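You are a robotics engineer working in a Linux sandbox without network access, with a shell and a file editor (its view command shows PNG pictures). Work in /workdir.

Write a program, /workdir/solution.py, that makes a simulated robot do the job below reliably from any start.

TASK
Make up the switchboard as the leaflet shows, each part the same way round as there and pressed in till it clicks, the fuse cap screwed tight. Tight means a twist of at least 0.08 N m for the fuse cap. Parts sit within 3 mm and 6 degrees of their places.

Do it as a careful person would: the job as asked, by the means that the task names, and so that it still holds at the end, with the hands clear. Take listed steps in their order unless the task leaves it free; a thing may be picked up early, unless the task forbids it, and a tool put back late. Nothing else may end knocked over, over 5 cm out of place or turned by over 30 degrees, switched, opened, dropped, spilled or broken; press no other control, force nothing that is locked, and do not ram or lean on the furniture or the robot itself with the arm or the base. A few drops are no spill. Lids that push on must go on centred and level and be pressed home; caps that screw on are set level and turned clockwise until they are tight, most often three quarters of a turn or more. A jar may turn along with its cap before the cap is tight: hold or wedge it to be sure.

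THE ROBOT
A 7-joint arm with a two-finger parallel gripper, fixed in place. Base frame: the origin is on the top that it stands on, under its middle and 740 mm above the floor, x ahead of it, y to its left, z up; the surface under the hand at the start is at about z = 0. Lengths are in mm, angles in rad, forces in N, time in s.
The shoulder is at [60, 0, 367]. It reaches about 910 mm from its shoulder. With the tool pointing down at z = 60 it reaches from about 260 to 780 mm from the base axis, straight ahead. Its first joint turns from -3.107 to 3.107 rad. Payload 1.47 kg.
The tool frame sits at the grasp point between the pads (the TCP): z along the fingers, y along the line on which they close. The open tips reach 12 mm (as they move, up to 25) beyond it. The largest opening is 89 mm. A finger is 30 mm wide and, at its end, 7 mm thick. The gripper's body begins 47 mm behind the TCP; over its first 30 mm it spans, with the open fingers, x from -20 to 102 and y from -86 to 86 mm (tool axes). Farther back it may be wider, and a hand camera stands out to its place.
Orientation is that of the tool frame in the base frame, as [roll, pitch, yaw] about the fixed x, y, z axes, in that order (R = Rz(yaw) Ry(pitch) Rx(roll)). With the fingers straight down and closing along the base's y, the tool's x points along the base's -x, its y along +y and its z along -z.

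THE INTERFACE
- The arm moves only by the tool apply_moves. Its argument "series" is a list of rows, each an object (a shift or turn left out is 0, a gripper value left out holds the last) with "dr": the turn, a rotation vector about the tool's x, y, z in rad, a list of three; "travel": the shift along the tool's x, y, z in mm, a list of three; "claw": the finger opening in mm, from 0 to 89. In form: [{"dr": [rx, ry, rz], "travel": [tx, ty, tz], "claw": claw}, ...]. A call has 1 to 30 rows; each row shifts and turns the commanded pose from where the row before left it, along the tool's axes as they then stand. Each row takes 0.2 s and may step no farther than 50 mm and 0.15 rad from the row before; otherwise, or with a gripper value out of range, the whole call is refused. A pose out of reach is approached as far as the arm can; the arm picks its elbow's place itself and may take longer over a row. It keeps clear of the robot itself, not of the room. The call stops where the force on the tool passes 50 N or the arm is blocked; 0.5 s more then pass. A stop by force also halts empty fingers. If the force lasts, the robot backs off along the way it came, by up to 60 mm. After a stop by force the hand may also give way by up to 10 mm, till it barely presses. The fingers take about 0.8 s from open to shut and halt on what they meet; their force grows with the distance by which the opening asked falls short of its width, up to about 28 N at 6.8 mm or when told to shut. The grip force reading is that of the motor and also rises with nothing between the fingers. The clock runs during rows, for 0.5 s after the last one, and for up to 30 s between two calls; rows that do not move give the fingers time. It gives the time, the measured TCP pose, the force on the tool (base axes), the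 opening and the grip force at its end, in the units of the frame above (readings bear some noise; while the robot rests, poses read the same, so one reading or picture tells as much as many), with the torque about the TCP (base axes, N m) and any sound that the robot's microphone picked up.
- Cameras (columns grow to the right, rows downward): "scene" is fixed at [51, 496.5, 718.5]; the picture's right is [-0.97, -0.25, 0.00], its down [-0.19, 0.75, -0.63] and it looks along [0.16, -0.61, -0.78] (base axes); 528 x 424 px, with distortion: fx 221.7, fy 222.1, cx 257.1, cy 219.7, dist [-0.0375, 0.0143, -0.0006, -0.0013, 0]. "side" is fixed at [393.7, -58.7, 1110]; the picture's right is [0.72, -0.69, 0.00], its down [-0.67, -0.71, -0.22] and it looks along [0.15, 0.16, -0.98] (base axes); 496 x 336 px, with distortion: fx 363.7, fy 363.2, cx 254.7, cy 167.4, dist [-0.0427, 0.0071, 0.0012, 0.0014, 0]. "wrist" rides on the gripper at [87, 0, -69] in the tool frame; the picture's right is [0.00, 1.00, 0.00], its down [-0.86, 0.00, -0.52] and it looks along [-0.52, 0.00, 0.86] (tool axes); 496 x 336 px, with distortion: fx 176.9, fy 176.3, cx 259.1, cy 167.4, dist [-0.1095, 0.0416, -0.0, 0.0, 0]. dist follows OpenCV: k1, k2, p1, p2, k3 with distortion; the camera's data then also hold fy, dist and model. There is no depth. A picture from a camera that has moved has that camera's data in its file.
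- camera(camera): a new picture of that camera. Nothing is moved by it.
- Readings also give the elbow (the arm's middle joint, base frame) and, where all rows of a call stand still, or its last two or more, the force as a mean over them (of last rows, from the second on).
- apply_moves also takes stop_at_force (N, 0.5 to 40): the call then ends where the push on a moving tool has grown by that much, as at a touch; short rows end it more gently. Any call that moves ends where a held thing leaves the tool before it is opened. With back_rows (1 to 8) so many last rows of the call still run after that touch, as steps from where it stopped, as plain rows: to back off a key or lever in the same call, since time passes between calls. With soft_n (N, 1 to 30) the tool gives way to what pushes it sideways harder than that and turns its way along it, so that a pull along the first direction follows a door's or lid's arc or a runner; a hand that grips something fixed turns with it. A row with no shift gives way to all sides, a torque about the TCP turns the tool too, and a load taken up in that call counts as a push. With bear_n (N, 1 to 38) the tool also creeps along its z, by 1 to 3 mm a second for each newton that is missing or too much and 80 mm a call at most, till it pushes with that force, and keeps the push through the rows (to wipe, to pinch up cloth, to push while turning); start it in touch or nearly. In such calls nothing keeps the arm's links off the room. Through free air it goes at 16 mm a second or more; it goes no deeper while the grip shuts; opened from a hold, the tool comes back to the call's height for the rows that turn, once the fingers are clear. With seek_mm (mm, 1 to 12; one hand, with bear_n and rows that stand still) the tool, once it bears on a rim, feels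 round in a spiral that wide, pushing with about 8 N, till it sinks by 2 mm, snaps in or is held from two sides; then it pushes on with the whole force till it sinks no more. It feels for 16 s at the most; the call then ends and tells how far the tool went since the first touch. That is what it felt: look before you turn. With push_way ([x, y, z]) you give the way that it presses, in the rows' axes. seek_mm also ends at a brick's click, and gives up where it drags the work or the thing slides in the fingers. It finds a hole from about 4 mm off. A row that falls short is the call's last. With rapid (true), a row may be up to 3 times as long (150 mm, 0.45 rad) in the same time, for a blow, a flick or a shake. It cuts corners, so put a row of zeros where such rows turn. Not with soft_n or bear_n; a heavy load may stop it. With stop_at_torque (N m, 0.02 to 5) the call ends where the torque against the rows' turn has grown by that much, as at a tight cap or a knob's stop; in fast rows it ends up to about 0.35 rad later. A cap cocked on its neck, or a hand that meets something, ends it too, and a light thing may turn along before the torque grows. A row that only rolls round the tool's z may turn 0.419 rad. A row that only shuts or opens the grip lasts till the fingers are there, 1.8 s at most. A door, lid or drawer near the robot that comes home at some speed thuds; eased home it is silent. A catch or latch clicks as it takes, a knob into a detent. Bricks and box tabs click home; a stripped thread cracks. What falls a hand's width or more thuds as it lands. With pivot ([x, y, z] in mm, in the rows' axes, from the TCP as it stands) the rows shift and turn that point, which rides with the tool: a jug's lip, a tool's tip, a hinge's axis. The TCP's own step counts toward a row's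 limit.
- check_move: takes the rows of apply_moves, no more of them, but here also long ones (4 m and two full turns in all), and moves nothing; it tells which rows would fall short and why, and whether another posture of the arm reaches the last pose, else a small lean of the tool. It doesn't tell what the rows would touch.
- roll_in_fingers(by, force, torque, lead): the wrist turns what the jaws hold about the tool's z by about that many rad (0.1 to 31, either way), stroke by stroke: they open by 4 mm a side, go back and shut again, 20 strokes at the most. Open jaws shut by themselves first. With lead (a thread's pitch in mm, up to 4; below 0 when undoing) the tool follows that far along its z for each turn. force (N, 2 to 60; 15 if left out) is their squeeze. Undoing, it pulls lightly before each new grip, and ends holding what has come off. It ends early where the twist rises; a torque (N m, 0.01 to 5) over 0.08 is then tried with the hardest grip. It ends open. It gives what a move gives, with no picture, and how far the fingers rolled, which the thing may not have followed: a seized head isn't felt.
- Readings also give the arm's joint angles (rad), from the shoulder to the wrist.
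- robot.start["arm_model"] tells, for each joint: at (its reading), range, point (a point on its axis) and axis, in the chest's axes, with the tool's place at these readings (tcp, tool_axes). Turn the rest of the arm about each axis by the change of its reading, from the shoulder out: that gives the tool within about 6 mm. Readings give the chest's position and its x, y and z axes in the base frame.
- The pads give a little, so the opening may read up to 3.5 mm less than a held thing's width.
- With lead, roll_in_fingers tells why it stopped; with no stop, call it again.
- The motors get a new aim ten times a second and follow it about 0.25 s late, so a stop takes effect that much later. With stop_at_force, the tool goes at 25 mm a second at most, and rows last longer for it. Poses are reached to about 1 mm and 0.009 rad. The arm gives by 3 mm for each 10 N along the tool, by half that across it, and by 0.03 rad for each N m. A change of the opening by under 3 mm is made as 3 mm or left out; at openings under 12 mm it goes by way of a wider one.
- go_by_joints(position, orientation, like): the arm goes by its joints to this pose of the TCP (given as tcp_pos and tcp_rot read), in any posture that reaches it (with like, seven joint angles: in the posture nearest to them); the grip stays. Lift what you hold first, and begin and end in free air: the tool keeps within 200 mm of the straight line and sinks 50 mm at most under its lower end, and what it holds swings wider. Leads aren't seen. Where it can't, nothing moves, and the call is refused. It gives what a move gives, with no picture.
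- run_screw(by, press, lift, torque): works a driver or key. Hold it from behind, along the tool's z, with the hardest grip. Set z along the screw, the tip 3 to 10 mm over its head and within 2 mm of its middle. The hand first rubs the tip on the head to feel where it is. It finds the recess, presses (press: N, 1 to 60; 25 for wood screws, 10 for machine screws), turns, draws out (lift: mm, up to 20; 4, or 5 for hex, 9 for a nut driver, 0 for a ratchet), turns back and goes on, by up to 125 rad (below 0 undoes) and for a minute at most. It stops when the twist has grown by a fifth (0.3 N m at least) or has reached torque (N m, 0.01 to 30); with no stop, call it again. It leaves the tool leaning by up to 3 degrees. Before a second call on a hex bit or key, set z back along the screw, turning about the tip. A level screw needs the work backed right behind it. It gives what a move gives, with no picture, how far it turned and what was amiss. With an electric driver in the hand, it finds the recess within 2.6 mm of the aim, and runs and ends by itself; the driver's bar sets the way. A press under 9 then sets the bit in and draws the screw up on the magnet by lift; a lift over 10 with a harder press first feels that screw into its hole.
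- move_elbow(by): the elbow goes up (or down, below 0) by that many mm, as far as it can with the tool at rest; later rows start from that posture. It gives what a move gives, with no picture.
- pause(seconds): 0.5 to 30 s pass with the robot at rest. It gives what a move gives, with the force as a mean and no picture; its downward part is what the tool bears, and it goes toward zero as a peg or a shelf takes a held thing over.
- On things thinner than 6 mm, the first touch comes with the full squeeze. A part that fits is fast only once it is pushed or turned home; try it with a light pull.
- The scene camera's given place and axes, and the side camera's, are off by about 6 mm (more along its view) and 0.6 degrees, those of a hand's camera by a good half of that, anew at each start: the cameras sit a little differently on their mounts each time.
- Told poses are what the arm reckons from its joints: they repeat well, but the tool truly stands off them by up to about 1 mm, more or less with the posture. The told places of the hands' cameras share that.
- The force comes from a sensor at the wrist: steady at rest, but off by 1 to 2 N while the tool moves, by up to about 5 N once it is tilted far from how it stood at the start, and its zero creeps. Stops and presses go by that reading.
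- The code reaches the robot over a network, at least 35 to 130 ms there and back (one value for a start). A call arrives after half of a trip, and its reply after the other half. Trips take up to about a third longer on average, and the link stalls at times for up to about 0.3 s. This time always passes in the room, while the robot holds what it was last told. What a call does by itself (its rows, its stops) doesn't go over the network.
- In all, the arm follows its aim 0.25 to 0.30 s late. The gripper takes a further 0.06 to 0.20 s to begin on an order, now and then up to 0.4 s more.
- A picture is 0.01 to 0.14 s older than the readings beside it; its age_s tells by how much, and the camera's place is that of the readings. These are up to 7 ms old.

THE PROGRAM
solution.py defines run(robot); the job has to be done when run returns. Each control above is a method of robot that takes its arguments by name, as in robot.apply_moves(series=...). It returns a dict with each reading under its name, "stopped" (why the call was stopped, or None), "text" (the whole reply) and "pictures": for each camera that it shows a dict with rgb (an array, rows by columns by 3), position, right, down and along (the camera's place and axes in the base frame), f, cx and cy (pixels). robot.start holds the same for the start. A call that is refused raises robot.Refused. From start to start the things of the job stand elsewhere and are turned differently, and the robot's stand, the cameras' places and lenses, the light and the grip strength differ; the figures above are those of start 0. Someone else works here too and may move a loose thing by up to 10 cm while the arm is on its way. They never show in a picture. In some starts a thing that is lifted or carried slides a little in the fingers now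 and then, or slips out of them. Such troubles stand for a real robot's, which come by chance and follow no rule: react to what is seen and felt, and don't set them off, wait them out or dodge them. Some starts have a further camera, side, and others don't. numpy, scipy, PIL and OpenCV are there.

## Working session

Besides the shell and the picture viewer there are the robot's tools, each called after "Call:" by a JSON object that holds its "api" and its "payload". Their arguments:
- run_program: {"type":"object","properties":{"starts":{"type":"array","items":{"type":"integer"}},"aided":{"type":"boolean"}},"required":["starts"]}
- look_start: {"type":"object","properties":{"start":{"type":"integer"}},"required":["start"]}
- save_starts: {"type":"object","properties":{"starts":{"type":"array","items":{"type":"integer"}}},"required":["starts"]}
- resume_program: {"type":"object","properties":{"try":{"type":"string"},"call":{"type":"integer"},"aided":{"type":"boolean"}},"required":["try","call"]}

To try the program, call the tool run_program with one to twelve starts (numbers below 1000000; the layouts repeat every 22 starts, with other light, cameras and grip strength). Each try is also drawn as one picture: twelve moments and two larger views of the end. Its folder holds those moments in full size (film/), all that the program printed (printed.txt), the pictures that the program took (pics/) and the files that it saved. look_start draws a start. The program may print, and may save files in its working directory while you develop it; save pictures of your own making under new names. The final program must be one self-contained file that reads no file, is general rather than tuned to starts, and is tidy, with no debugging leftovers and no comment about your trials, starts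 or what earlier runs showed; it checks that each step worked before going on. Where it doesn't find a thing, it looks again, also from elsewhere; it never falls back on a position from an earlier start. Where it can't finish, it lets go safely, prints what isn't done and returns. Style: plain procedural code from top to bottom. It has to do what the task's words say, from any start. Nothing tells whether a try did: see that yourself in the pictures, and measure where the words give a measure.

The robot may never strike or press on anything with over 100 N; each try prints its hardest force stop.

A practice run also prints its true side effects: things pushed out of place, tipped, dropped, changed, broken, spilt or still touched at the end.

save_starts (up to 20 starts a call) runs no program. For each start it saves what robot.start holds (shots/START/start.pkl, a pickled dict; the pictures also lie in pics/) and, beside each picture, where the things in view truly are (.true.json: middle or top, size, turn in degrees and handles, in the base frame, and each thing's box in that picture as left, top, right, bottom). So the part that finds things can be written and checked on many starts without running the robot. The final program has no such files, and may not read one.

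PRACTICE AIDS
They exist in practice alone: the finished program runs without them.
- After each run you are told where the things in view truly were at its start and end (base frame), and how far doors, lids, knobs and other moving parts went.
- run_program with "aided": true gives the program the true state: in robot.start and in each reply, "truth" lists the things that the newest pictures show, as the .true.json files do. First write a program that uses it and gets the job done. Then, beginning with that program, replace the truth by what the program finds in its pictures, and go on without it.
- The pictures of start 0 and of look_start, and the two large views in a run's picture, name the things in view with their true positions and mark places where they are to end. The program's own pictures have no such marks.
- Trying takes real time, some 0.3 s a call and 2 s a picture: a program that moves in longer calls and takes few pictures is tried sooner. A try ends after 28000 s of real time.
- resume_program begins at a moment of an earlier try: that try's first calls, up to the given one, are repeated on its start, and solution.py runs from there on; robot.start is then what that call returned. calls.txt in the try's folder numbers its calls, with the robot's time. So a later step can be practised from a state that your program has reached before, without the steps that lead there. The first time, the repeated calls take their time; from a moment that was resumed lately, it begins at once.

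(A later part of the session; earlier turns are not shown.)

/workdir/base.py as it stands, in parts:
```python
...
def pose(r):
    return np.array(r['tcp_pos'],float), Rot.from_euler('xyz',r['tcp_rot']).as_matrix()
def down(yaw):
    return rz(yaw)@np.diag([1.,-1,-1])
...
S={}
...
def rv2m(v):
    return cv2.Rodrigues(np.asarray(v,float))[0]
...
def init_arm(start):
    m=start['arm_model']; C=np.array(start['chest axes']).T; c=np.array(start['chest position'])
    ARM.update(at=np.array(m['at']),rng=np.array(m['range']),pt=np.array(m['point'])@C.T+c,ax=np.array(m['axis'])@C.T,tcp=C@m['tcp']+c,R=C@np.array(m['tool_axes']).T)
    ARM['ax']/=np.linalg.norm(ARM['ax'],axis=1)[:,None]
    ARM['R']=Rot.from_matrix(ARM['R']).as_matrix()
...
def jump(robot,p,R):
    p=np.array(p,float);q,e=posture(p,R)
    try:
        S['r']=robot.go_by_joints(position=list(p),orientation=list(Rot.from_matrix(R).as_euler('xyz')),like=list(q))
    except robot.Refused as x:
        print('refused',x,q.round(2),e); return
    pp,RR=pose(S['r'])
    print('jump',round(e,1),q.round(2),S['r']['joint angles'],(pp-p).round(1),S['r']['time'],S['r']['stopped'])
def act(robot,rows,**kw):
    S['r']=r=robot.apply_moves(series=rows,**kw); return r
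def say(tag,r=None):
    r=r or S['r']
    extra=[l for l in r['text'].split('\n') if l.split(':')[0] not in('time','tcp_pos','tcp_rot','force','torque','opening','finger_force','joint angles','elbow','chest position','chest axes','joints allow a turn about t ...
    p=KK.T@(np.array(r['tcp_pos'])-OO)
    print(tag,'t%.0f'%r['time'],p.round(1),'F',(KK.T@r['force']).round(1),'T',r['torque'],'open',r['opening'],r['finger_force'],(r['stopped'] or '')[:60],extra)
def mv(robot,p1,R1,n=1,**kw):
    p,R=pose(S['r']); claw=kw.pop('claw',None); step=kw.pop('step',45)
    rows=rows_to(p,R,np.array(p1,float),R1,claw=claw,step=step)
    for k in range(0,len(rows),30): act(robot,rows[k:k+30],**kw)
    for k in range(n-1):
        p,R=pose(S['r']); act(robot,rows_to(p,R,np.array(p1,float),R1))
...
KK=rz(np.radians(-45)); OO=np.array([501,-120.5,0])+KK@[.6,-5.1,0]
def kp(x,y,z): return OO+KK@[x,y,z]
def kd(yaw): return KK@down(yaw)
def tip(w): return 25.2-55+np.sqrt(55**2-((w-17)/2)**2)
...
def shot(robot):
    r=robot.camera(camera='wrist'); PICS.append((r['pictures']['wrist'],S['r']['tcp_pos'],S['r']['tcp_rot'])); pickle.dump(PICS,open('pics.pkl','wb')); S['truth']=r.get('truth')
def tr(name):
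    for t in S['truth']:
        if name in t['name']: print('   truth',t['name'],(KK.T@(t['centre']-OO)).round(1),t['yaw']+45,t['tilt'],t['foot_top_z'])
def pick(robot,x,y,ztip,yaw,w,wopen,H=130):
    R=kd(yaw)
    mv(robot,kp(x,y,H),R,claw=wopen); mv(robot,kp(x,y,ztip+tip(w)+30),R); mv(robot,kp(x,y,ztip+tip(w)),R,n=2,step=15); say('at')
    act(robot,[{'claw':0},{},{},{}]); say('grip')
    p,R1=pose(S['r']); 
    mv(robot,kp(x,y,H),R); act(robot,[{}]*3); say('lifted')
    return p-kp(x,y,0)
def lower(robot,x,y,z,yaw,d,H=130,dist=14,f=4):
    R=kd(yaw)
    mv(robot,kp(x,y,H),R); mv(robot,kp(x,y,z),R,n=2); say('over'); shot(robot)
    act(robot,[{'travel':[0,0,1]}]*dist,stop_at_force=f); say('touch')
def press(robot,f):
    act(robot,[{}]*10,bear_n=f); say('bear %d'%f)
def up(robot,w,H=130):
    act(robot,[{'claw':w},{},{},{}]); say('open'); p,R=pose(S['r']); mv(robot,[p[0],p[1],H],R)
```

Call:
{"api": "run_program", "payload": {"starts": [14], "aided": true}}

```text
start 14: the program ran to its end; ended at 237 s after 135 calls; force stops 0; side effects: none; picture: runs/010_start14/film.png
truly, at the start (base frame, mm): neutral bar middle [514.0, 32.0, 21.0], turned 124.0 degrees; earth bar middle [609.0, -74.0, 21.0], turned -45.0 degrees; grey grid middle [407.0, 146.0, 26.0], turned -45.0 degrees; indicator lamp middle [310.0, 71.0, 29.0], turned -45.0 degrees; fuse holder middle [618.0, -238.0, 30.0], turned -45.0 degrees; light switch middle [385.0, -4.0, 30.0], turned -45.0 degrees; light switch middle [272.0, 108.0, 30.0], turned -45.0 degrees; light switch middle [655.0, -275.0, 30.0], turned -45.0 degrees; bell push middle [693.0, -313.0, 30.0], turned -45.0 degrees; fan regulator middle [272.0, -1.0, 32.0], turned -45.0 degrees; socket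 module middle [326.0, -56.0, 28.0], turned -45.0 degrees; socket module middle [572.0, -357.0, 28.0], turned 14.0 degrees; charger module middle [430.0, -266.0, 16.0], turned 172.0 degrees; power switch middle [347.0, 33.0, 30.0], turned -45.0 degrees; power switch middle [743.0, -371.0, 30.0], turned 90.0 degrees; gold face plate middle [768.0, -215.0, 28.0], turned -45.0 degrees
truly, at the end (base frame, mm): cartridge fuse middle [604.0, -18.0, 28.0], turned -45.0 degrees; neutral bar middle [463.0, -89.0, 25.0], turned 135.0 degrees; earth bar middle [669.0, -50.0, 21.0], turned -43.0 degrees; grey grid middle [499.0, -124.0, 59.0], turned -45.0 degrees; indicator lamp middle [465.0, -42.0, 60.0], turned -45.0 degrees; fuse holder middle [481.0, -59.0, 61.0], turned -45.0 degrees; light switch middle [513.0, -92.0, 76.0], turned -45.0 degrees; light switch middle [543.0, -109.0, 76.0], turned -45.0 degrees; light switch middle [656.0, -275.0, 30.0], turned -45.0 degrees; bell push middle [693.0, -313.0, 30.0], turned -45.0 degrees; fan regulator middle [272.0, -1.0, 32.0], turned -45.0 degrees; socket module middle [326.0, -56.0, 28.0], turned -45.0 degrees; socket module middle [572.0, -357.0, 28.0], turned 14.0 degrees; charger module middle [430.0, -266.0, 16.0], turned 172.0 degrees; power switch middle [347.0, 33.0, 30.0], turned -45.0 degrees; power switch middle [743.0, -371.0, 30.0], turned 90.0 degrees
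6, 0.0] open 60.0 0.1  ['mean force: [0.2, 0.14, -0.42]']
   truth neutral bar [-49.7   0.5  25. ] 180.0 0 [16.0, 34.0]
   truth indicator lamp [-82.3  34.4  60. ] 0.0 0 [43.0, 77.0]
   truth fuse holder [-59.6  34.4  61. ] 0.0 1 [43.0, 80.0]
   truth light switch [-165.     5.5   30. ] 0.0 0 [12.0, 48.0]
   truth light switch [-24.3  34.4  76. ] -2.0 85 [63.0, 89.0]
   truth light switch [218.2   5.5  30. ] 0.0 0 [12.0, 48.0]
   truth bell push [271.3   4.7  30. ] 0.0 0 [12.0, 48.0]
   truth fan regulator [-247.   -72.3   32. ] 0.0 0 [12.0, 52.0]
   truth socket module [-170.  -73.   28.] 0.0 0 [12.0, 44.0]
   truth socket module [ 216.8 -111.9   28. ] 59.0 0 [12.0, 44.0]
   truth charger module [  52.1 -148.    16. ] 217.0 0 [0.0, 32.0]
at t218 [-164.6    5.6   58.9] F [ 0.4  0.1 -0.2] T [0.01, 0.05, 0.0] open 60.0 0.1  []
grip t219 [-164.2    5.9   59.1] F [-0.4  0.1  2.5] T [-0.12, 0.07, 0.0] open 44.9 27.7  ['mean force: [-0.1, 0.14, 1.51]']
lifted t222 [-165.6    3.9  129.5] F [ 0.1  0.4 -1. ] T [-0.03, 0.06, 0.0] open 44.9 27.5  ['mean force: [0.33, 0.07, -0.82]']
over t225 [ -9.9  36.6 112.9] F [-0.1  0.2 -0.8] T [-0.03, 0.01, 0.0] open 44.9 27.4  []
touch t227 [ -9.6  36.6 112.1] F [ 0.1  0.3 -0.2] T [-0.02, 0.05, 0.01] open 44.9 27.4 stopped in row 4: the force on the tool changed by as much a []
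bear 5 t230 [ -9.3  36.7 112. ] F [-0.7 -1.   5.2] T [0.02, 0.12, 0.03] open 44.9 27.7  ['mean force: [-1.21, -0.27, 4.84]']
seek t234 [-13.5  31.9 105.3] F [-1.1  0.4  0.7] T [-0.04, 0.01, 0.01] open 44.9 27.5 stopped in row 3: it sank and bears again, or is held from t ['mean force: [-2.66, 0.66, 8.92]', 'the tool went since the first touch: [-6.5, -0.6, -6.7]']
open t236 [-12.8  32.7 105.4] F [-0.1  0.2 -0.5] T [-0.04, 0.01, 0.0] open 60.0 0.1  ['mean force: [0.22, 0.25, -0.29]']
   truth neutral bar [-49.7   0.5  25. ] 180.0 0 [16.0, 34.0]
   truth indicator lamp [-81.6  35.2  60. ] 0.0 0 [43.0, 77.0]
   truth fuse holder [-58.2  34.4  61. ] 0.0 1 [43.0, 80.0]
   truth light switch [-12.3  33.7  76. ] 0.0 6 [56.0, 97.0]
   truth light switch [21.  42.9 76. ] 0.0 85 [63.0, 89.0]
   truth light switch [218.2   5.5  30. ] 0.0 0 [12.0, 48.0]
   truth bell push [271.3   4.7  30. ] 0.0 0 [12.0, 48.0]
   truth fan regulator [-247.   -72.3   32. ] 0.0 0 [12.0, 52.0]
   truth socket module [-170.  -73.   28.] 0.0 0 [12.0, 44.0]
   truth socket module [ 216.8 -111.9   28. ] 59.0 0 [12.0, 44.0]
   truth charger module [  52.1 -148.    16. ] 217.0 0 [0.0, 32.0]
```

```bash
cd /workdir; grep -v -E "truth (socket|charger|fan|bell|light switch \[2)" runs/010_start14/printed.txt | sed "s/stopped in row//; s/the force on the tool changed by as much.*\[/SF [/; s/'mean force://" | cut -c1-200 | head -84; python3 - <<'E'
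import cv2,glob,numpy as np,pickle
p=pickle.load(open('/workdir/runs/010_start14/pics.pkl','rb'))
ims=[x[0]['rgb'][...,::-1] for x in p]; print(len(ims))
cv2.imwrite('/workdir/v/b.png',np.vstack([np.hstack([ims[j] for j in k]) for k in ((0,2,4),(5,8,9),(12,15,19))]))
E
```

```text
jump 0.0 [ 0.   -0.45 -0.    2.46  0.    1.13  0.  ] [0.0, -0.445, 0.0, 2.461, 0.0, 1.124, 0.002] [ 0.1 -0.  -0.1] 3.6 None
at t9 [ 43.5 115.   42.9] F [-0.4 -0.1 -0.3] T [-0.03, -0.05, 0.0] open 29.5 0.0  []
grip t11 [ 43.5 115.   42.9] F [-0.2  0.1  0. ] T [-0.04, -0.01, 0.0] open 0.0 22.7  [ [-0.14, 0.04, -0.12]']
lifted t13 [ 42.2 115.1 130. ] F [ 0.1  0.2 -0.3] T [-0.01, 0.03, 0.01] open 0.0 23.3  [ [0.09, 0.12, -0.27]']
over t17 [49.  -0.1 54.5] F [ 0.6  0.3 -0.3] T [0.02, 0.08, 0.01] open 0.0 22.5  []
touch t20 [49.2 -0.3 41.7] F [-0.2 -0.4  2.1] T [-0.01, 0.03, 0.01] open 0.0 22.4  []
bear 5 t23 [49.5 -0.3 40.3] F [-1.8 -0.8  5. ] T [-0.03, 0.06, 0.05] open 0.0 22.0  [ [-1.62, 0.37, 4.62]']
bear 10 t26 [49.5 -0.3 40.3] F [-2.  -1.6  8.6] T [0.03, 0.14, 0.06] open 0.0 22.4  [ [-2.86, 0.26, 9.46]']
bear 20 t29 [50.1  0.1 40.3] F [-6.9 -4.  19.8] T [0.06, 0.23, 0.08] open 0.0 22.0  [ [-7.29, 1.9, 19.59]']
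bear 30 t31 [50.2  0.2 40.3] F [-10.7  -5.7  29. ] T [0.09, 0.37, 0.07] open 0.0 21.0  [ [-11.88, 3.52, 29.33]']
open t34 [50.2  0.4 41.8] F [-0.4  0.3  3.2] T [-0.08, 0.0, 0.01] open 30.7 0.1  [ [0.09, 0.08, 2.53]']
   truth neutral bar [-99.2 122.1  21. ] 170.0 0 [12.0, 30.0]
   truth earth bar [ 68.3 173.7  21. ] 2.0 0 [12.0, 30.0]
at t40 [-99.1 122.1  42.9] F [-0.1 -0.  -0.1] T [-0.02, -0.01, 0.01] open 30.0 0.0  []
grip t42 [-98.8 122.   42.8] F [-0.   0.3 -0.3] T [-0.05, 0.04, 0.01] open 12.0 28.3  [ [0.08, 0.13, -0.29]']
lifted t44 [-99.9 122.1 129.6] F [ 0.2  0.5 -0.6] T [-0.03, 0.07, 0.0] open 12.0 27.9  [ [0.33, 0.19, -0.55]']
over t48 [-50.6   0.8  55.7] F [-0.   0.4 -0.9] T [-0.05, 0.04, 0.01] open 12.0 28.1  []
touch t51 [-49.9   0.4  47.8] F [-0.2  0.4  0.3] T [-0.06, 0.06, 0.01] open 12.0 27.9  10: SF []
bear 5 t54 [-50.    0.4  47.7] F [-0.4 -0.4  4.4] T [-0.1, 0.16, -0.01] open 12.0 27.5  [ [-0.81, 0.0, 4.55]']
seek t62 [-50.4  -1.5  46.6] F [-0.4  0.1  0.7] T [0.04, 0.15, 0.0] open 12.0 28.2  3: it sank and bears again, or is held from t [ [-0.49, -0.13, 7.6]', 'the tool went since the first touch: [-1.8, -
open t63 [-50.3  -1.5  46.6] F [ 0.1 -0.1 -0.3] T [0.02, 0.0, 0.01] open 30.0 0.1  [ [0.16, -0.03, -0.22]']
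   truth neutral bar [-50.5  -0.2  25. ] 180.0 0 [16.0, 34.0]
   truth earth bar [ 68.3 173.7  21. ] 2.0 0 [12.0, 30.0]
at t71 [-255.2   93.3   44.9] F [-0.1  0.4 -0.5] T [-0.05, 0.02, 0.01] open 61.9 0.1  []
grip t73 [-255.3   93.3   45. ] F [-0.1  0.6 -0.4] T [-0.09, 0.05, 0.01] open 49.9 27.7  [ [0.18, 0.37, 0.03]']
lifted t76 [-254.7   93.2  130.3] F [-0.2  0.1 -1.3] T [-0.06, 0.0, 0.01] open 49.9 27.8  [ [0.09, 0.19, -1.41]']
   truth grey grid [-254.8  126.4  111. ] 0.0 0 [104.0, 118.0]
over t81 [ -0.5 -33.5  86. ] F [-0.1  0.5 -0.9] T [-0.09, 0.06, 0.01] open 49.9 27.5  []
touch t84 [  0.  -33.4  79.1] F [-0.2  0.4  0.3] T [-0.04, 0.07, -0.01] open 49.9 27.4  11: SF []
bear 5 t87 [  0.3 -33.4  79.1] F [-1.3 -0.6  4.3] T [0.0, 0.09, 0.03] open 49.9 27.2  [ [-1.26, 0.61, 3.99]']
bear 10 t90 [  1.2 -33.3  79. ] F [-1.4  0.3  8.2] T [0.03, 0.17, 0.02] open 49.9 27.4  [ [-2.1, 0.97, 8.7]']
open t92 [  1.  -33.4  79.1] F [ 0.3  0.3 -0.2] T [-0.01, 0.05, 0.01] open 62.4 0.1  [ [0.42, 0.09, -0.14]']
   truth grey grid [ 1.2  0.5 60. ] 0.0 0 [53.0, 66.0]
touch t99 [ 0.6  0.2 90.8] F [-0.1  0.1  0.3] T [-0.03, 0.05, 0.01] open 0.0 22.9  12: SF []
bear 10 t102 [ 0.7  0.3 90.5] F [-2.3 -0.1  8.3] T [-0.04, 0.06, -0.01] open 0.0 22.6  [ [-3.55, 1.22, 9.57]']
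bear 20 t105 [ 0.8  0.6 90.3] F [-6.9 -2.3 19.9] T [-0.01, 0.2, -0.07] open 0.0 22.5  [ [-6.84, 2.83, 19.46]']
bear 30 t107 [ 0.8  0.4 89.2] F [-12.9  -6.4  31.7] T [-0.02, 0.33, -0.02] open 0.0 22.1  [ [-12.76, 4.33, 29.67]', 'heard: snap']
   truth grey grid [ 0.5  1.2 59. ] 0.0 0 [52.0, 65.0]
at t118 [-271.1    4.5   58.7] F [-0.   0.4 -0.5] T [-0.05, 0.05, 0.01] open 59.5 0.0  []
grip t120 [-270.9    4.6   58.8] F [-0.1 -0.2  3.5] T [-0.01, 0.06, 0.02] open 45.1 28.2  [ [0.11, -0.01, 1.85]']
lifted t122 [-270.9    5.   129.2] F [ 0.3  0.6 -0.4] T [-0.04, 0.09, 0.01] open 45.1 27.8  [ [0.68, 0.22, -0.49]']
over t127 [-81.7  34.  112.4] F [-0.1  0.8 -0.6] T [-0.12, 0.08, 0.01] open 44.9 27.7  []
touch t130 [-81.9  34.7 104.1] F [ 0.2  0.9 -0.3] T [0.0, 0.14, 0.03] open 44.9 27.8  12: SF []
bear 5 t133 [-81.7  34.6 103.2] F [-1.4  1.   4.7] T [0.03, 0.16, 0.01] open 44.9 27.8  [ [-0.68, 1.36, 4.39]']
seek t136 [-82.4  34.3  89.6] F [-1.  -0.4  1.5] T [-0.01, 0.09, 0.0] open 44.9 27.6  3: it sank and bears again, or is held from t [ [-1.98, 0.9, 11.28]', 'the tool went since the first touch: [-0.9,
open t138 [-81.4  34.4  89.6] F [ 0.4  0.7 -0.4] T [-0.04, 0.11, 0.0] open 60.0 0.0  [ [0.45, 0.2, -0.24]']
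   truth neutral bar [-49.7   0.5  25. ] 180.0 0 [16.0, 34.0]
   truth indicator lamp [-82.3  34.4  60. ] 0.0 0 [43.0, 77.0]
   truth fuse holder [165.2   4.7  30. ] 0.0 0 [12.0, 48.0]
   truth light switch [-165.     5.5   30. ] 0.0 0 [12.0, 48.0]
   truth light switch [-324.1    4.7   30. ] 0.0 0 [12.0, 48.0]
at t144 [165.2   5.2  58.3] F [ 0.4  0.1 -0.1] T [0.02, 0.06, 0.01] open 60.0 0.0  []
grip t146 [165.1   5.4  58.3] F [0.1 0.4 0. ] T [-0.03, 0.06, 0.0] open 45.1 27.9  [ [0.43, 0.26, 0.15]']
lifted t149 [164.4   5.  128.7] F [-0.1  0.3 -0.6] T [-0.05, 0.01, 0.01] open 45.1 28.1  [ [0.28, 0.29, -0.61]']
over t154 [-57.9  34.4 113.9] F [ 0.2  0.5 -0.6] T [-0.02, 0.07, 0.01] open 45.1 27.7  []
touch t156 [-58.5  33.7 111.1] F [-0.   0.3 -0.5] T [-0.02, 0.06, 0.01] open 45.1 28.1  5: SF []
bear 5 t158 [-58.4  33.9  98.5] F [-0.6  0.6  1.6] T [-0.06, 0.06, 0.01] open 45.1 27.3  [ [0.09, 0.59, 1.1]']
seek t176 [-59.6  33.5  96.4] F [ 2.4 -1.   9.9] T [-0.16, 0.06, 0.04] open 45.1 27.9  [ [-0.54, 0.24, 7.24]', 'the tool went since the first touch: [-1.3, 0.5, -0.9]']
open t179 [-60.4  33.6  96.5] F [-0.   0.3 -0.5] T [-0.04, 0.03, 0.0] open 60.0 0.0  [ [0.43, 0.17, -0.47]']
   truth neutral bar [-50.5  -0.2  25. ] 180.0 0 [16.0, 34.0]
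   truth indicator lamp [-83.   33.7  60. ] 0.0 0 [43.0, 77.0]
   truth fuse holder [-58.9  33.7  68. ] 1.0 1 [50.0, 87.0]
   truth light switch [-165.     5.5   30. ] 0.0 0 [12.0, 48.0]
   truth light switch [-324.1    4.7   30. ] 0.0 0 [12.0, 48.0]
at t185 [-324.     4.9   58.2] F [ 0.2  0.4 -0.1] T [-0.02, 0.05, 0.0] open 60.0 0.0  []
grip t187 [-323.8    4.7   58.3] F [-0.1  0.2  0.1] T [-0.03, 0.0, 0.01] open 44.9 27.4  [ [0.29, 0.23, 0.19]']
lifted t190 [-324.2    4.9  129.5] F [ 0.1  0.3 -0.9] T [-0.02, 0.03, 0.0] open 44.9 27.9  [ [0.42, 0.02, -0.76]']
over t195 [-30.4  36.4 116.5] F [ 5.  -2.1 18.7] T [0.0, 0.14, 0.04] open 44.9 28.3  ['heard: snap']
touch t197 [-30.2  36.6 115.5] F [-0.3  0.3 -0.7] T [-0.05, 0.02, 0.01] open 44.9 27.7  5: SF []
bear 5 t200 [-30.   36.9 115.3] F [-0.3 -0.8  3.4] T [-0.03, 0.07, 0.03] open 44.9 27.4  [ [-1.77, 0.33, 4.53]']
seek t209 [-15.8  33.5  89.5] F [-0.7 -0.4  0.8] T [-0.09, 0.07, -0.02] open 44.9 27.8  3: it sank and bears again, or is held from t [ [0.33, -1.73, 12.65]', 'the tool went since the first touch: [7.
open t212 [-14.6  33.7  89.6] F [ 0.1  0.5 -0.4] T [-0.06, 0.06, 0.0] open 60.0 0.1  [ [0.2, 0.14, -0.42]']
   truth neutral bar [-49.7   0.5  25. ] 180.0 0 [16.0, 34.0]
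   truth indicator lamp [-82.3  34.4  60. ] 0.0 0 [43.0, 77.0]
   truth fuse holder [-59.6  34.4  61. ] 0.0 1 [43.0, 80.0]
   truth light switch [-165.     5.5   30. ] 0.0 0 [12.0, 48.0]
   truth light switch [-24.3  34.4  76. ] -2.0 85 [63.0, 89.0]
at t218 [-164.6    5.6   58.9] F [ 0.4  0.1 -0.2] T [0.01, 0.05, 0.0] open 60.0 0.1  []
grip t219 [-164.2    5.9   59.1] F [-0.4  0.1  2.5] T [-0.12, 0.07, 0.0] open 44.9 27.7  [ [-0.1, 0.14, 1.51]']
lifted t222 [-165.6    3.9  129.5] F [ 0.1  0.4 -1. ] T [-0.03, 0.06, 0.0] open 44.9 27.5  [ [0.33, 0.07, -0.82]']
over t225 [ -9.9  36.6 112.9] F [-0.1  0.2 -0.8] T [-0.03, 0.01, 0.0] open 44.9 27.4  []
touch t227 [ -9.6  36.6 112.1] F [ 0.1  0.3 -0.2] T [-0.02, 0.05, 0.01] open 44.9 27.4  4: SF []
bear 5 t230 [ -9.3  36.7 112. ] F [-0.7 -1.   5.2] T [0.02, 0.12, 0.03] open 44.9 27.7  [ [-1.21, -0.27, 4.84]']
seek t234 [-13.5  31.9 105.3] F [-1.1  0.4  0.7] T [-0.04, 0.01, 0.01] open 44.9 27.5  3: it sank and bears again, or is held from t [ [-2.66, 0.66, 8.92]', 'the tool went since the first touch: [-6.5
20
```

View /workdir/v/b.png

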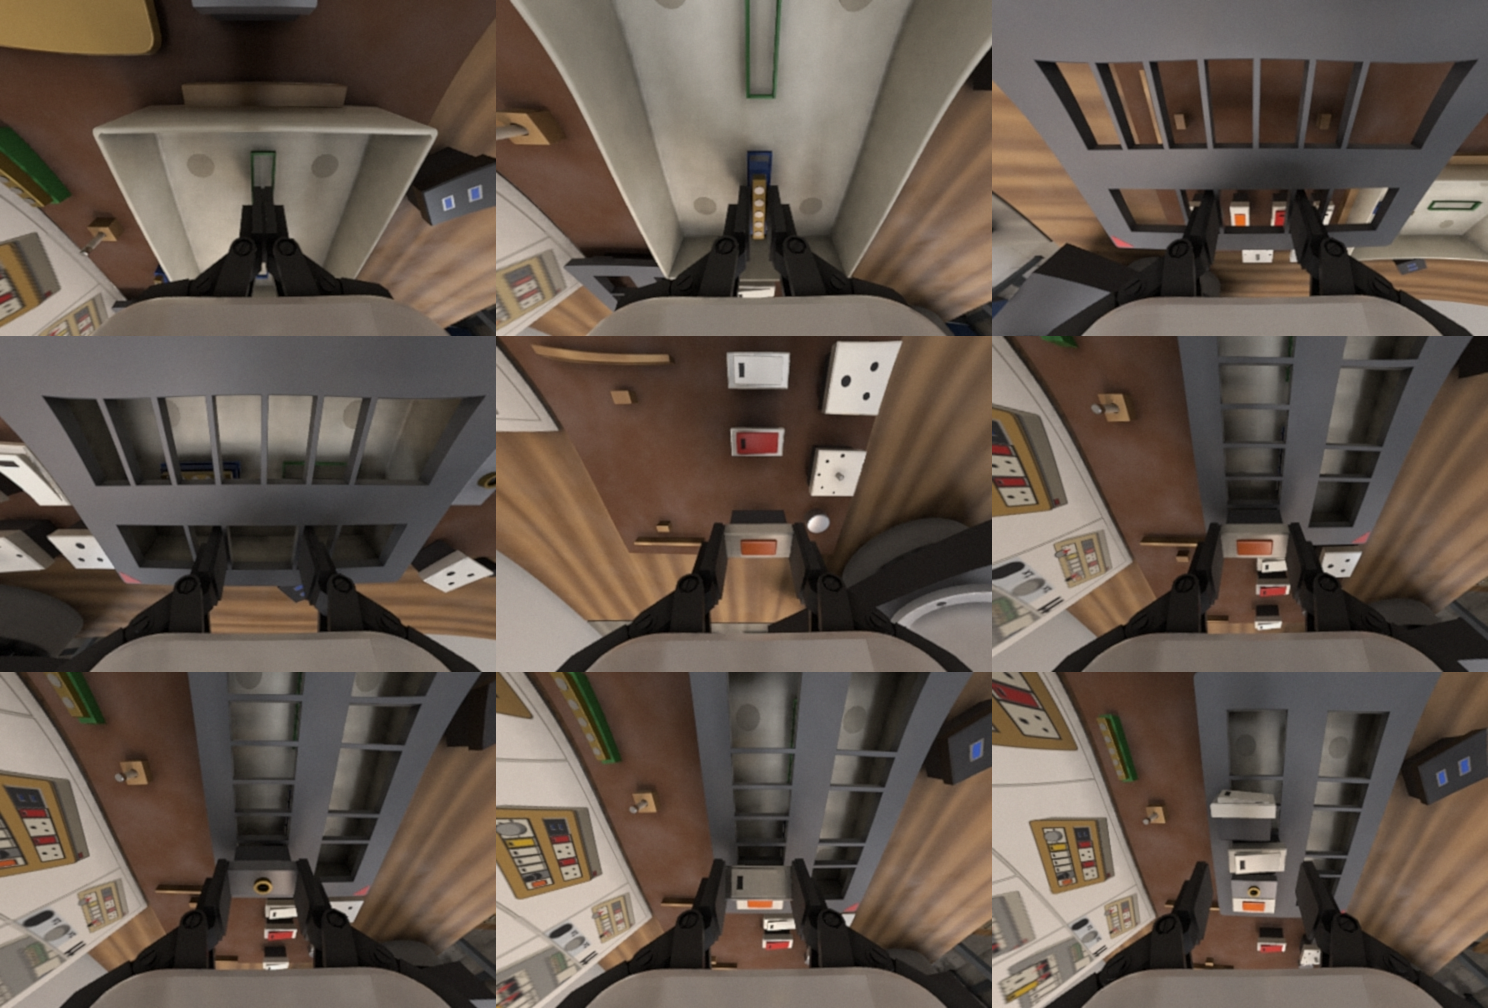

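```bash
cd /workdir; python3 - <<'E'
s=open('/workdir/base.py').read()
s=s[:s.index('def say(')]+'''def say(tag,r=None):
    r=r or S['r']
    extra=[l[:70] for l in r['text'].split('\\n') if l.startswith(('heard','the tool went','out of','rolled','the fingers'))]
    p=KK.T@(np.array(r['tcp_pos'])-OO)
    print(tag,p.round(1),'F',(KK.T@r['force']).round(1),'o',r['opening'],(r['stopped'] or '')[15:45],*extra)
'''+s[s.index('def mv('):]
s+='''
def thumb(robot,x,y,ztop,yaw,w=0,fmax=36):
    p,R=pose(S['r']); mv(robot,kp(x,y,ztop+25+12),kd(yaw),claw=w); act(robot,[{}]*3)
    act(robot,[{'travel':[0,0,1]}]*20,stop_at_force=3); say('thumb touch')
    for k in range(12):
        r=act(robot,[{'travel':[0,0,1.2]},{}]); 
        print('   %.1f/%.0f'%(r['tcp_pos'][2]-tip(w),r['force'][2]),'SNAP' if 'heard' in r['text'] else '',end='')
        if 'heard' in r['text'] or r['force'][2]>fmax: break
    print(); say('pressed'); act(robot,[{'travel':[0,0,-25]}]*2)
'''
open('/workdir/base.py','w').write(s)
E
cat base.py > solution.py; cat >> solution.py <<'E'
def run(robot):
    S['r']=robot.start; init_arm(robot.start); P=np.pi/2
    jump(robot,[400,0,330],down(0))
    g=pick(robot,-98.7,122.3,21,np.radians(-11),12,30)
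    lower(robot,-50,0,21+tip(12)+12,0,g)
    act(robot,[{'claw':25},{},{},{'travel':[0,0,-30]}]); thumb(robot,-50,0,34,0)
    g=pick(robot,-255,127-34,22,P,50,62)
    lower(robot,0,-34,22+tip(50)+42,P,g,dist=20)
    up(robot,62); thumb(robot,0,0,66,0)
    g=pick(robot,-271,5,35,0,45,60)
    for dx,dy in [(0,0),(.6,0),(-.6,0),(1.2,0),(-1.2,0),(1.8,0),(-1.8,0),(0,.6),(0,-.6),(0,1.2),(0,-1.2),(0,1.8),(0,-1.8),(0,0)]:
        mv(robot,kp(-82.25+dx,34+dy,114),kd(0),n=2); a=KK.T@(pose(S['r'])[0]-OO)
        act(robot,[{'travel':[0,0,1]}]*12,stop_at_force=4); say('probe %s'%(a[:2]-[-82.25,34]).round(1))
        if dx or dy or S.setdefault('n',0)==0: act(robot,[{'travel':[0,0,S['r']['tcp_pos'][2]-114]}])
        S['n']=1
    up(robot,55); shot(robot); tr('lamp'); thumb(robot,-82.25,34,85,P)
    g=pick(robot,165,5,35,0,45,60)
    lower(robot,-58.75,34,115,0,g,dist=14); press(robot,4)
    up(robot,55); shot(robot); tr('holder'); thumb(robot,-58.75,34,85,P)
    g=pick(robot,-247,-73,35,0,45,60)
    lower(robot,70.5,34,115,0,g,dist=14); press(robot,4)
    up(robot,55); shot(robot); tr('fan'); thumb(robot,70.5,34,80,P,w=20)
    g=pick(robot,-165,5,35,0,45,60)
    lower(robot,-11.75,34,115,0,g,dist=14); press(robot,4)
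    up(robot,55); shot(robot); tr('light'); thumb(robot,-11.75,34,85,P)
    g=pick(robot,255,127,27,0,21.5,36); shot(robot); tr('plate')
    lower(robot,0,0,112,0,g,dist=20)
    up(robot,30); shot(robot); tr('plate'); thumb(robot,0,0,75,0); shot(robot); tr('plate')
    g=pick(robot,0,150,33,0,6,20); 
    lower(robot,-58.75,34,130,0,g,H=150,dist=30); press(robot,3)
    up(robot,20,H=150); shot(robot); tr('fuse')
E
```

```text
(no output)
```

Call:
{"api": "run_program", "payload": {"starts": [14], "aided": true}}

```text
start 14: the program ran to its end; ended at 372 s after 275 calls; force stops 0; side effects: none; picture: runs/011_start14/film.png
truly, at the start (base frame, mm): neutral bar middle [514.0, 32.0, 21.0], turned 124.0 degrees; earth bar middle [609.0, -74.0, 21.0], turned -45.0 degrees; grey grid middle [407.0, 146.0, 26.0], turned -45.0 degrees; indicator lamp middle [310.0, 71.0, 29.0], turned -45.0 degrees; fuse holder middle [618.0, -238.0, 30.0], turned -45.0 degrees; light switch middle [385.0, -4.0, 30.0], turned -45.0 degrees; light switch middle [272.0, 108.0, 30.0], turned -45.0 degrees; light switch middle [655.0, -275.0, 30.0], turned -45.0 degrees; bell push middle [693.0, -313.0, 30.0], turned -45.0 degrees; fan regulator middle [272.0, -1.0, 32.0], turned -45.0 degrees; socket module middle [326.0, -56.0, 28.0], turned -45.0 degrees; socket module middle [572.0, -357.0, 28.0], turned 14.0 degrees; charger module middle [430.0, -266.0, 16.0], turned 172.0 degrees; power switch middle [347.0, 33.0, 30.0], turned -45.0 degrees; power switch middle [743.0, -371.0, 30.0], turned 90.0 degrees; gold face plate middle [768.0, -215.0, 28.0], turned -45.0 degrees
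truly, at the end (base frame, mm): cartridge fuse middle [496.0, -48.0, 82.0], turned -63.0 degrees; neutral bar middle [463.0, -89.0, 25.0], turned 135.0 degrees; earth bar middle [609.0, -74.0, 21.0], turned -45.0 degrees; grey grid middle [499.0, -124.0, 59.0], turned -45.0 degrees; indicator lamp middle [465.0, -43.0, 66.0], turned -45.0 degrees; fuse holder middle [482.0, -58.0, 65.0], turned -45.0 degrees; light switch middle [519.0, -96.0, 74.0], turned -45.0 degrees; light switch middle [272.0, 108.0, 30.0], turned -45.0 degrees; light switch middle [656.0, -275.0, 30.0], turned -45.0 degrees; bell push middle [693.0, -313.0, 30.0], turned -45.0 degrees; fan regulator middle [572.0, -150.0, 63.0], turned -45.0 degrees; socket module middle [326.0, -56.0, 28.0], turned -45.0 degrees; socket module middle [572.0, -357.0, 28.0], turned 14.0 degrees; charger module middle [430.0, -266.0, 16.0], turned 172.0 degrees; power switch middle [347.0, 33.0, 30.0], turned -45.0 degrees; power switch middle [743.0, -371.0, 30.0], turned 90.0 degrees
 
open [ 70.7  34.3 108.8] F [-0.1  0.3 -0.4] o 54.7 
   truth fan regulator [70.5 34.4 64. ] 0.0 0 [44.0, 84.0]
thumb touch [ 70.7  33.7 101.7] F [ 0.1 -0.1 -0.2] o 19.9 17: the force on the tool chan
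   76.4/2    76.3/4    76.3/6    76.2/10    76.2/12    76.1/13    76.0/15    75.1/16 SNAP
pressed [ 71.6  34.  100.3] F [-5.4 -3.8 16.1] o 20.9  heard: snap
at [-164.2    5.5   59. ] F [-0.1 -0.1 -0.6] o 60.0 
grip [-164.1    5.4   59. ] F [-0.6 -0.3  2.5] o 44.9 
lifted [-166.1    3.8  129. ] F [ 0.1  0.2 -0.5] o 44.9 
over [-11.9  34.2 114.6] F [ 0.1 -0.4 -0.6] o 45.1 
touch [-11.3  34.4 110.4] F [-0.1 -0.  -0.2] o 45.1 8: the force on the tool chang heard: snap
bear 4 [-11.2  34.5 110.4] F [ 0.4 -0.2  3.7] o 45.1 
open [-11.1  34.5 110.4] F [-0.4  0.3 -0.3] o 54.7 
   truth light switch [-5.2 35.2 74. ] 0.0 62 [55.0, 92.0]
   truth light switch [-324.1    4.7   30. ] 0.0 0 [12.0, 48.0]
   truth light switch [218.2   5.5  30. ] 0.0 0 [12.0, 48.0]
thumb touch [-11.8  33.9 110.1] F [-0.4  0.4  0.2] o 0.0 14: the force on the tool chan
   85.6/2    85.6/4    85.6/8    85.8/11    85.8/12    85.8/14    85.7/16    85.7/21    85.6/23    85.6/26    85.6/28    85.6/30 
pressed [ -9.6  34.  110.1] F [-10.2  -8.3  30.3] o 0.0 
at [241.1 121.3 108.3] F [-0.2  0.4 -0.4] o 36.0  out of reach, approached as far as the arm can: row 1 (row 1: the arm 
grip [240.6 121.3 109.3] F [-0.1  0.4 -0.5] o 0.0 
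lifted [240.9 121.1 110.3] F [-0.1  0.4 -0.5] o 0.0 
   truth gold face plate [255.  127.1  28. ] 0.0 0 [24.0, 32.0]
over [ -0.2  -0.2 111.4] F [-0.4  0.3 -0.5] o 0.0 
touch [  0.4   0.2 106.2] F [-0.2  0.2 -0.1] o 0.0 10: the force on the tool chan
open [  0.5  -0.5 106.7] F [ 0.2 -2.1  1.1] o 30.5 
thumb touch [  1.1  -0.4 106.3] F [-0.5  0.1  0.1] o 0.0 8: the force on the tool chang
   81.7/2    81.6/4    81.5/6    81.3/8    81.3/12    81.0/14    81.4/15    81.3/16    80.9/17    80.8/19    80.4/19    80.2/21 
pressed [  8.9  -0.5 104.7] F [ 3.4 -4.2 20.9] o 0.0 
at [  0.7 150.3  57.7] F [-0.7  0.3 -0.7] o 19.9 
grip [  0.7 150.1  57.6] F [-1.1  0.4 -0.4] o 6.5 
lifted [  0.2 149.7 130.1] F [-0.5  0.2 -0.6] o 6.5 
over [-59.1  33.6 130.2] F [-0.4 -0.2 -0.3] o 6.5 
touch [-58.9  33.5 128.9] F [-0.4 -0.  -0.1] o 6.5 3: the force on the tool chang
bear 3 [-58.7  33.7 128.8] F [-1.3 -0.3  2.3] o 6.5 
open [-58.6  33.8 127.6] F [-0.6  0.2 -0.1] o 19.9 
   truth cartridge fuse [-55.4  52.8  82. ] -18.0 108 [74.0, 91.0]
   truth fuse holder [-58.2  35.9  65. ] 0.0 4 [45.0, 85.0]
```

```bash
cd /workdir; sed "s/the force on the tool.*//" runs/011_start14/printed.txt | grep -v -E "^(at|lifted|grip)" | cut -c1-200 | head -50; python3 - <<'E'
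import cv2,glob,numpy as np,pickle
p=pickle.load(open('/workdir/runs/011_start14/pics.pkl','rb'))
ims=[x[0]['rgb'][...,::-1] for x in p]; print(len(ims))
cv2.imwrite('/workdir/v/b.png',np.vstack([np.hstack([ims[j] for j in k]) for k in ((2,4,5),(7,8,13))]))
E
```

```text
jump 0.0 [ 0.   -0.45 -0.    2.46  0.    1.13  0.  ] [0.0, -0.445, 0.0, 2.461, 0.0, 1.124, 0.002] [ 0.1 -0.  -0.1] 3.6 None
over [-50.8   0.4  58.2] F [-0.2  0.1 -0.5] o 7.9 
touch [-50.4   0.3  52.8] F [-0.1 -0.1  0.8] o 7.9 9: 
thumb touch [-49.5  -0.6  59.7] F [0.1 0.1 0.3] o 0.0 13: 
   35.1/3    35.0/5    35.2/7    35.1/12    35.0/15    34.9/17    33.8/18 SNAP
pressed [-49.   -0.3  58.3] F [-4.5 -3.9 18.2] o 0.0  heard: snap
over [  0.7 -34.3  86.9] F [ 0.2  0.4 -1.1] o 49.9 
touch [  0.3 -34.9  82.8] F [-0.4  0.5 -1.4] o 49.9 7: 
open [  0.4 -34.8  82.9] F [-0.1  0.1 -0.4] o 62.4 
thumb touch [ 0.4  0.3 90.6] F [-0.4 -0.   0.1] o 0.0 15: 
   66.0/2    66.0/5    66.0/6    66.0/11    65.9/13    65.9/16    65.8/18    65.8/20    65.7/22    65.0/25 SNAP
pressed [ 1.5  0.6 89.5] F [-8.6 -5.  25.1] o 0.0  heard: snap
probe [-0.4  0.6] [-82.4  34.4 104.1] F [ 0.2  0.4 -0.1] o 44.9 12: 
probe [ 1.5 -0.6] [-81.1  33.4 110.1] F [-0.2  0.8 -0.2] o 44.9 6: 
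probe [0.3 0.4] [-82.3  33.9 104.2] F [ 0.2  0.4 -0.2] o 44.9 12: 
probe [ 0.5 -0.4] [-81.6  34.  103.8] F [-0.2  0.5  0.2] o 44.9 12: 
probe [-0.3 -0.7] [-82.6  33.4 109.6] F [ 0.3  0.4 -0.2] o 44.9 7: 
probe [2.3 0.1] [-80.4  33.9 110.6] F [ 0.2  0.5 -0.5] o 44.9 6: 
probe [-1.4 -0.1] [-84.1  34.3 110.3] F [ 1.1  0.6 -0.1] o 44.9 7: 
probe [-0.   1.4] [-82.1  35.1 110. ] F [ 0.1  0.8 -0.5] o 44.9 6: 
probe [ 0.  -0.3] [-82.7  33.5 104. ] F [0.1 0.6 0.3] o 44.9 12: 
probe [0.  1.2] [-82.1  35.2 110.6] F [0.1 0.4 0.3] o 44.9 5: 
probe [-0.5 -1.9] [-82.6  32.9 103.8] F [-0.   0.7 -0.1] o 44.9 12: 
probe [0.3 1.6] [-82.3  36.3 111. ] F [-0.1 -0.1  0. ] o 44.9 6: 
probe [ 0.3 -1.7] [-82.6  32.3 110.3] F [-0.   0.3 -0.5] o 44.9 6: 
probe [0.  0.2] [-82.1  34.1 104. ] F [-0.1  0.3  0.3] o 44.9 12: 
open [-82.1  34.1 103.9] F [0.1 0.3 0.2] o 54.7 
   truth indicator lamp [-82.3  33.   75. ] 0.0 7 [55.0, 94.0]
thumb touch [-80.9  35.2 116.5] F [-0.1  0.6  0.5] o 0.0 9: 
   92.1/2    91.8/4    91.0/5    90.8/5    88.1/3    86.5/3    85.2/3    85.0/4    84.4/6    83.9/8    83.4/10    83.3/11 
pressed [-81.1  35.2 107.8] F [-1.6 -0.1 11.1] o 0.0 
over [-59.7  33.7 115.7] F [ 0.4  0.4 -0.7] o 44.9 
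touch [-59.1  34.4 109.2] F [ 0.5 -0.1 -0.1] o 44.9 10: 
bear 4 [-59.4  34.4 103.7] F [-0.5 -0.6  4.7] o 44.9 
open [-59.4  34.4 103.8] F [-0.1  0.1 -0.4] o 55.2 
   truth fuse holder [-58.9  35.2  76. ] 0.0 3 [56.0, 95.0]
thumb touch [-58.3  34.2 114.7] F [ 0.2  0.5 -0.4] o 0.0 9: 
   89.4/-0    89.0/1    87.7/2    87.4/3    86.8/5    86.0/5    85.5/8    85.1/8    84.3/10    83.8/12    83.5/13    82.5/13 
pressed [-57.2  34.9 107. ] F [-2.9 -2.5 13.4] o 0.0 
over [ 71.   34.2 115.2] F [-0.1  0.4 -1.3] o 44.9 
touch [ 70.9  34.4 109.2] F [-0.5  0.1 -0.1] o 44.9 9: 
bear 4 [ 71.   34.5 109. ] F [-2.5 -1.1  3.5] o 44.9 
open [ 70.7  34.3 108.8] F [-0.1  0.3 -0.4] o 54.7 
   truth fan regulator [70.5 34.4 64. ] 0.0 0 [44.0, 84.0]
thumb touch [ 70.7  33.7 101.7] F [ 0.1 -0.1 -0.2] o 19.9 17: 
   76.4/2    76.3/4    76.3/6    76.2/10    76.2/12    76.1/13    76.0/15    75.1/16 SNAP
pressed [ 71.6  34.  100.3] F [-5.4 -3.8 16.1] o 20.9  heard: snap
over [-11.9  34.2 114.6] F [ 0.1 -0.4 -0.6] o 45.1 
touch [-11.3  34.4 110.4] F [-0.1 -0.  -0.2] o 45.1 8: 
bear 4 [-11.2  34.5 110.4] F [ 0.4 -0.2  3.7] o 45.1 
15
```

View /workdir/v/b.png

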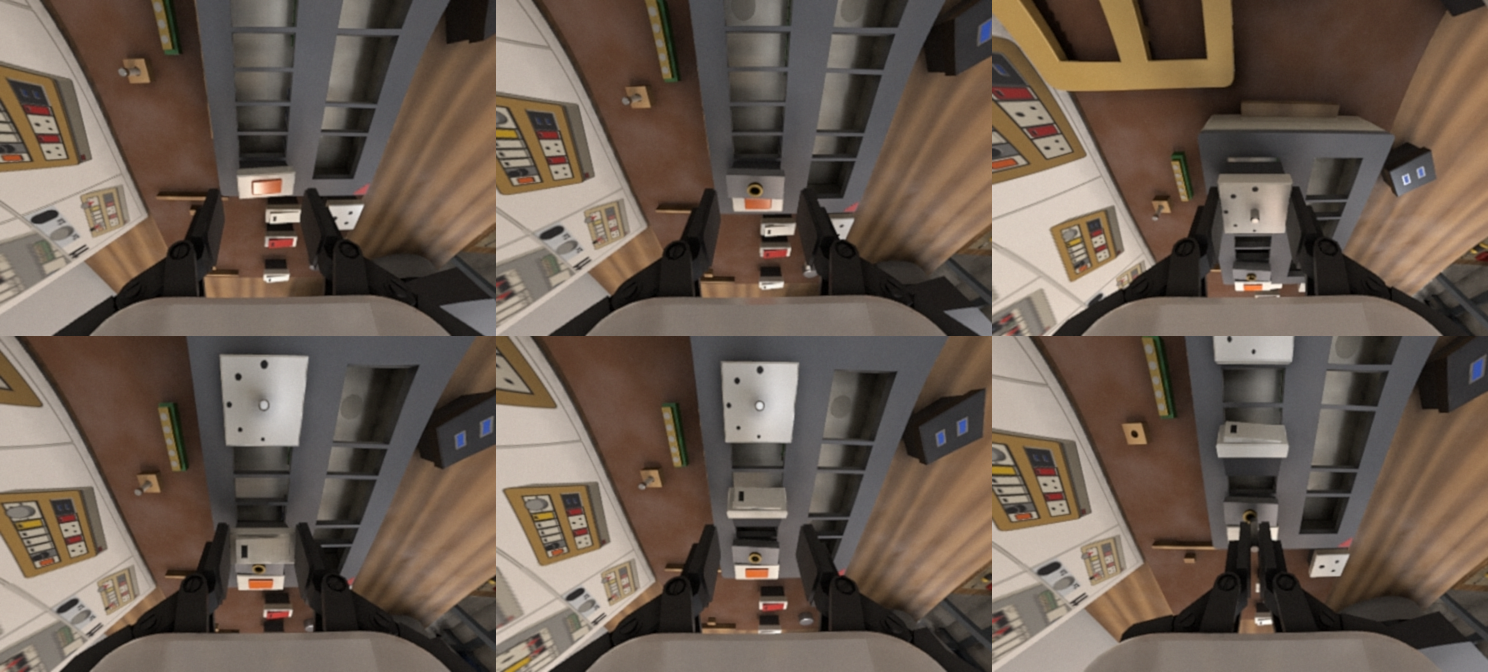

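```bash
cd /workdir; grep -n "camera" runs/011_start14/calls.txt | head -3; cat base.py > solution.py; cat >> solution.py <<'E'
def run(robot):
    S['r']=robot.start; init_arm(robot.start); P=np.pi/2
    jump(robot,[400,0,330],down(0))
    # side views of the parts
    for (x,y,z,tx,ty,yaw) in [(271,-70,40,0,-0.6,-P),(165,-70,40,0,-0.6,-P),(303,-200,28,0,-0.6,-P),(43,170,50,0,-0.5,P),(-250,-150,40,0,-0.5,-P)]:
        R=kd(yaw)@rv2m([tx,ty,0]); jump(robot,kp(x,y,170),R); mv(robot,kp(x,y,z+15),R,claw=89); shot(robot); mv(robot,kp(x,y,170),R)
    jump(robot,[400,0,330],down(0))
    g=pick(robot,-255,127-34,22,P,50,62)
    lower(robot,0,-34,22+tip(50)+42,P,g,dist=20)
    up(robot,62); thumb(robot,0,0,66,0)
    for x,tx in [(-271,-82.25),(-165,-11.75),(218,35.25)]:
        g=pick(robot,x,5,36,0,45,60)
        for k in range(5):
            mv(robot,kp(tx,34,115),kd(0),n=2)
            act(robot,[{'travel':[0,0,1]}]*9,stop_at_force=4); say('probe')
            if S['r']['tcp_pos'][2]<109: break
        for k in range(24):
            r=act(robot,[{'travel':[0,0,1.2]},{},{}]); F=KK.T@r['mean force']
            print(' %.1f/%.0f,%.0f,%.0f'%(r['tcp_pos'][2]-g[2]+12,*F),'SNAP' if 'heard' in r['text'] else '',end='')
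            if 'heard' in r['text'] or r['force'][2]>30: break
        print(); up(robot,55); shot(robot); tr('l')
E
```

```text
12:12 17.2 s camera
36:36 51.2 s camera
118:118 161.5 s camera
```

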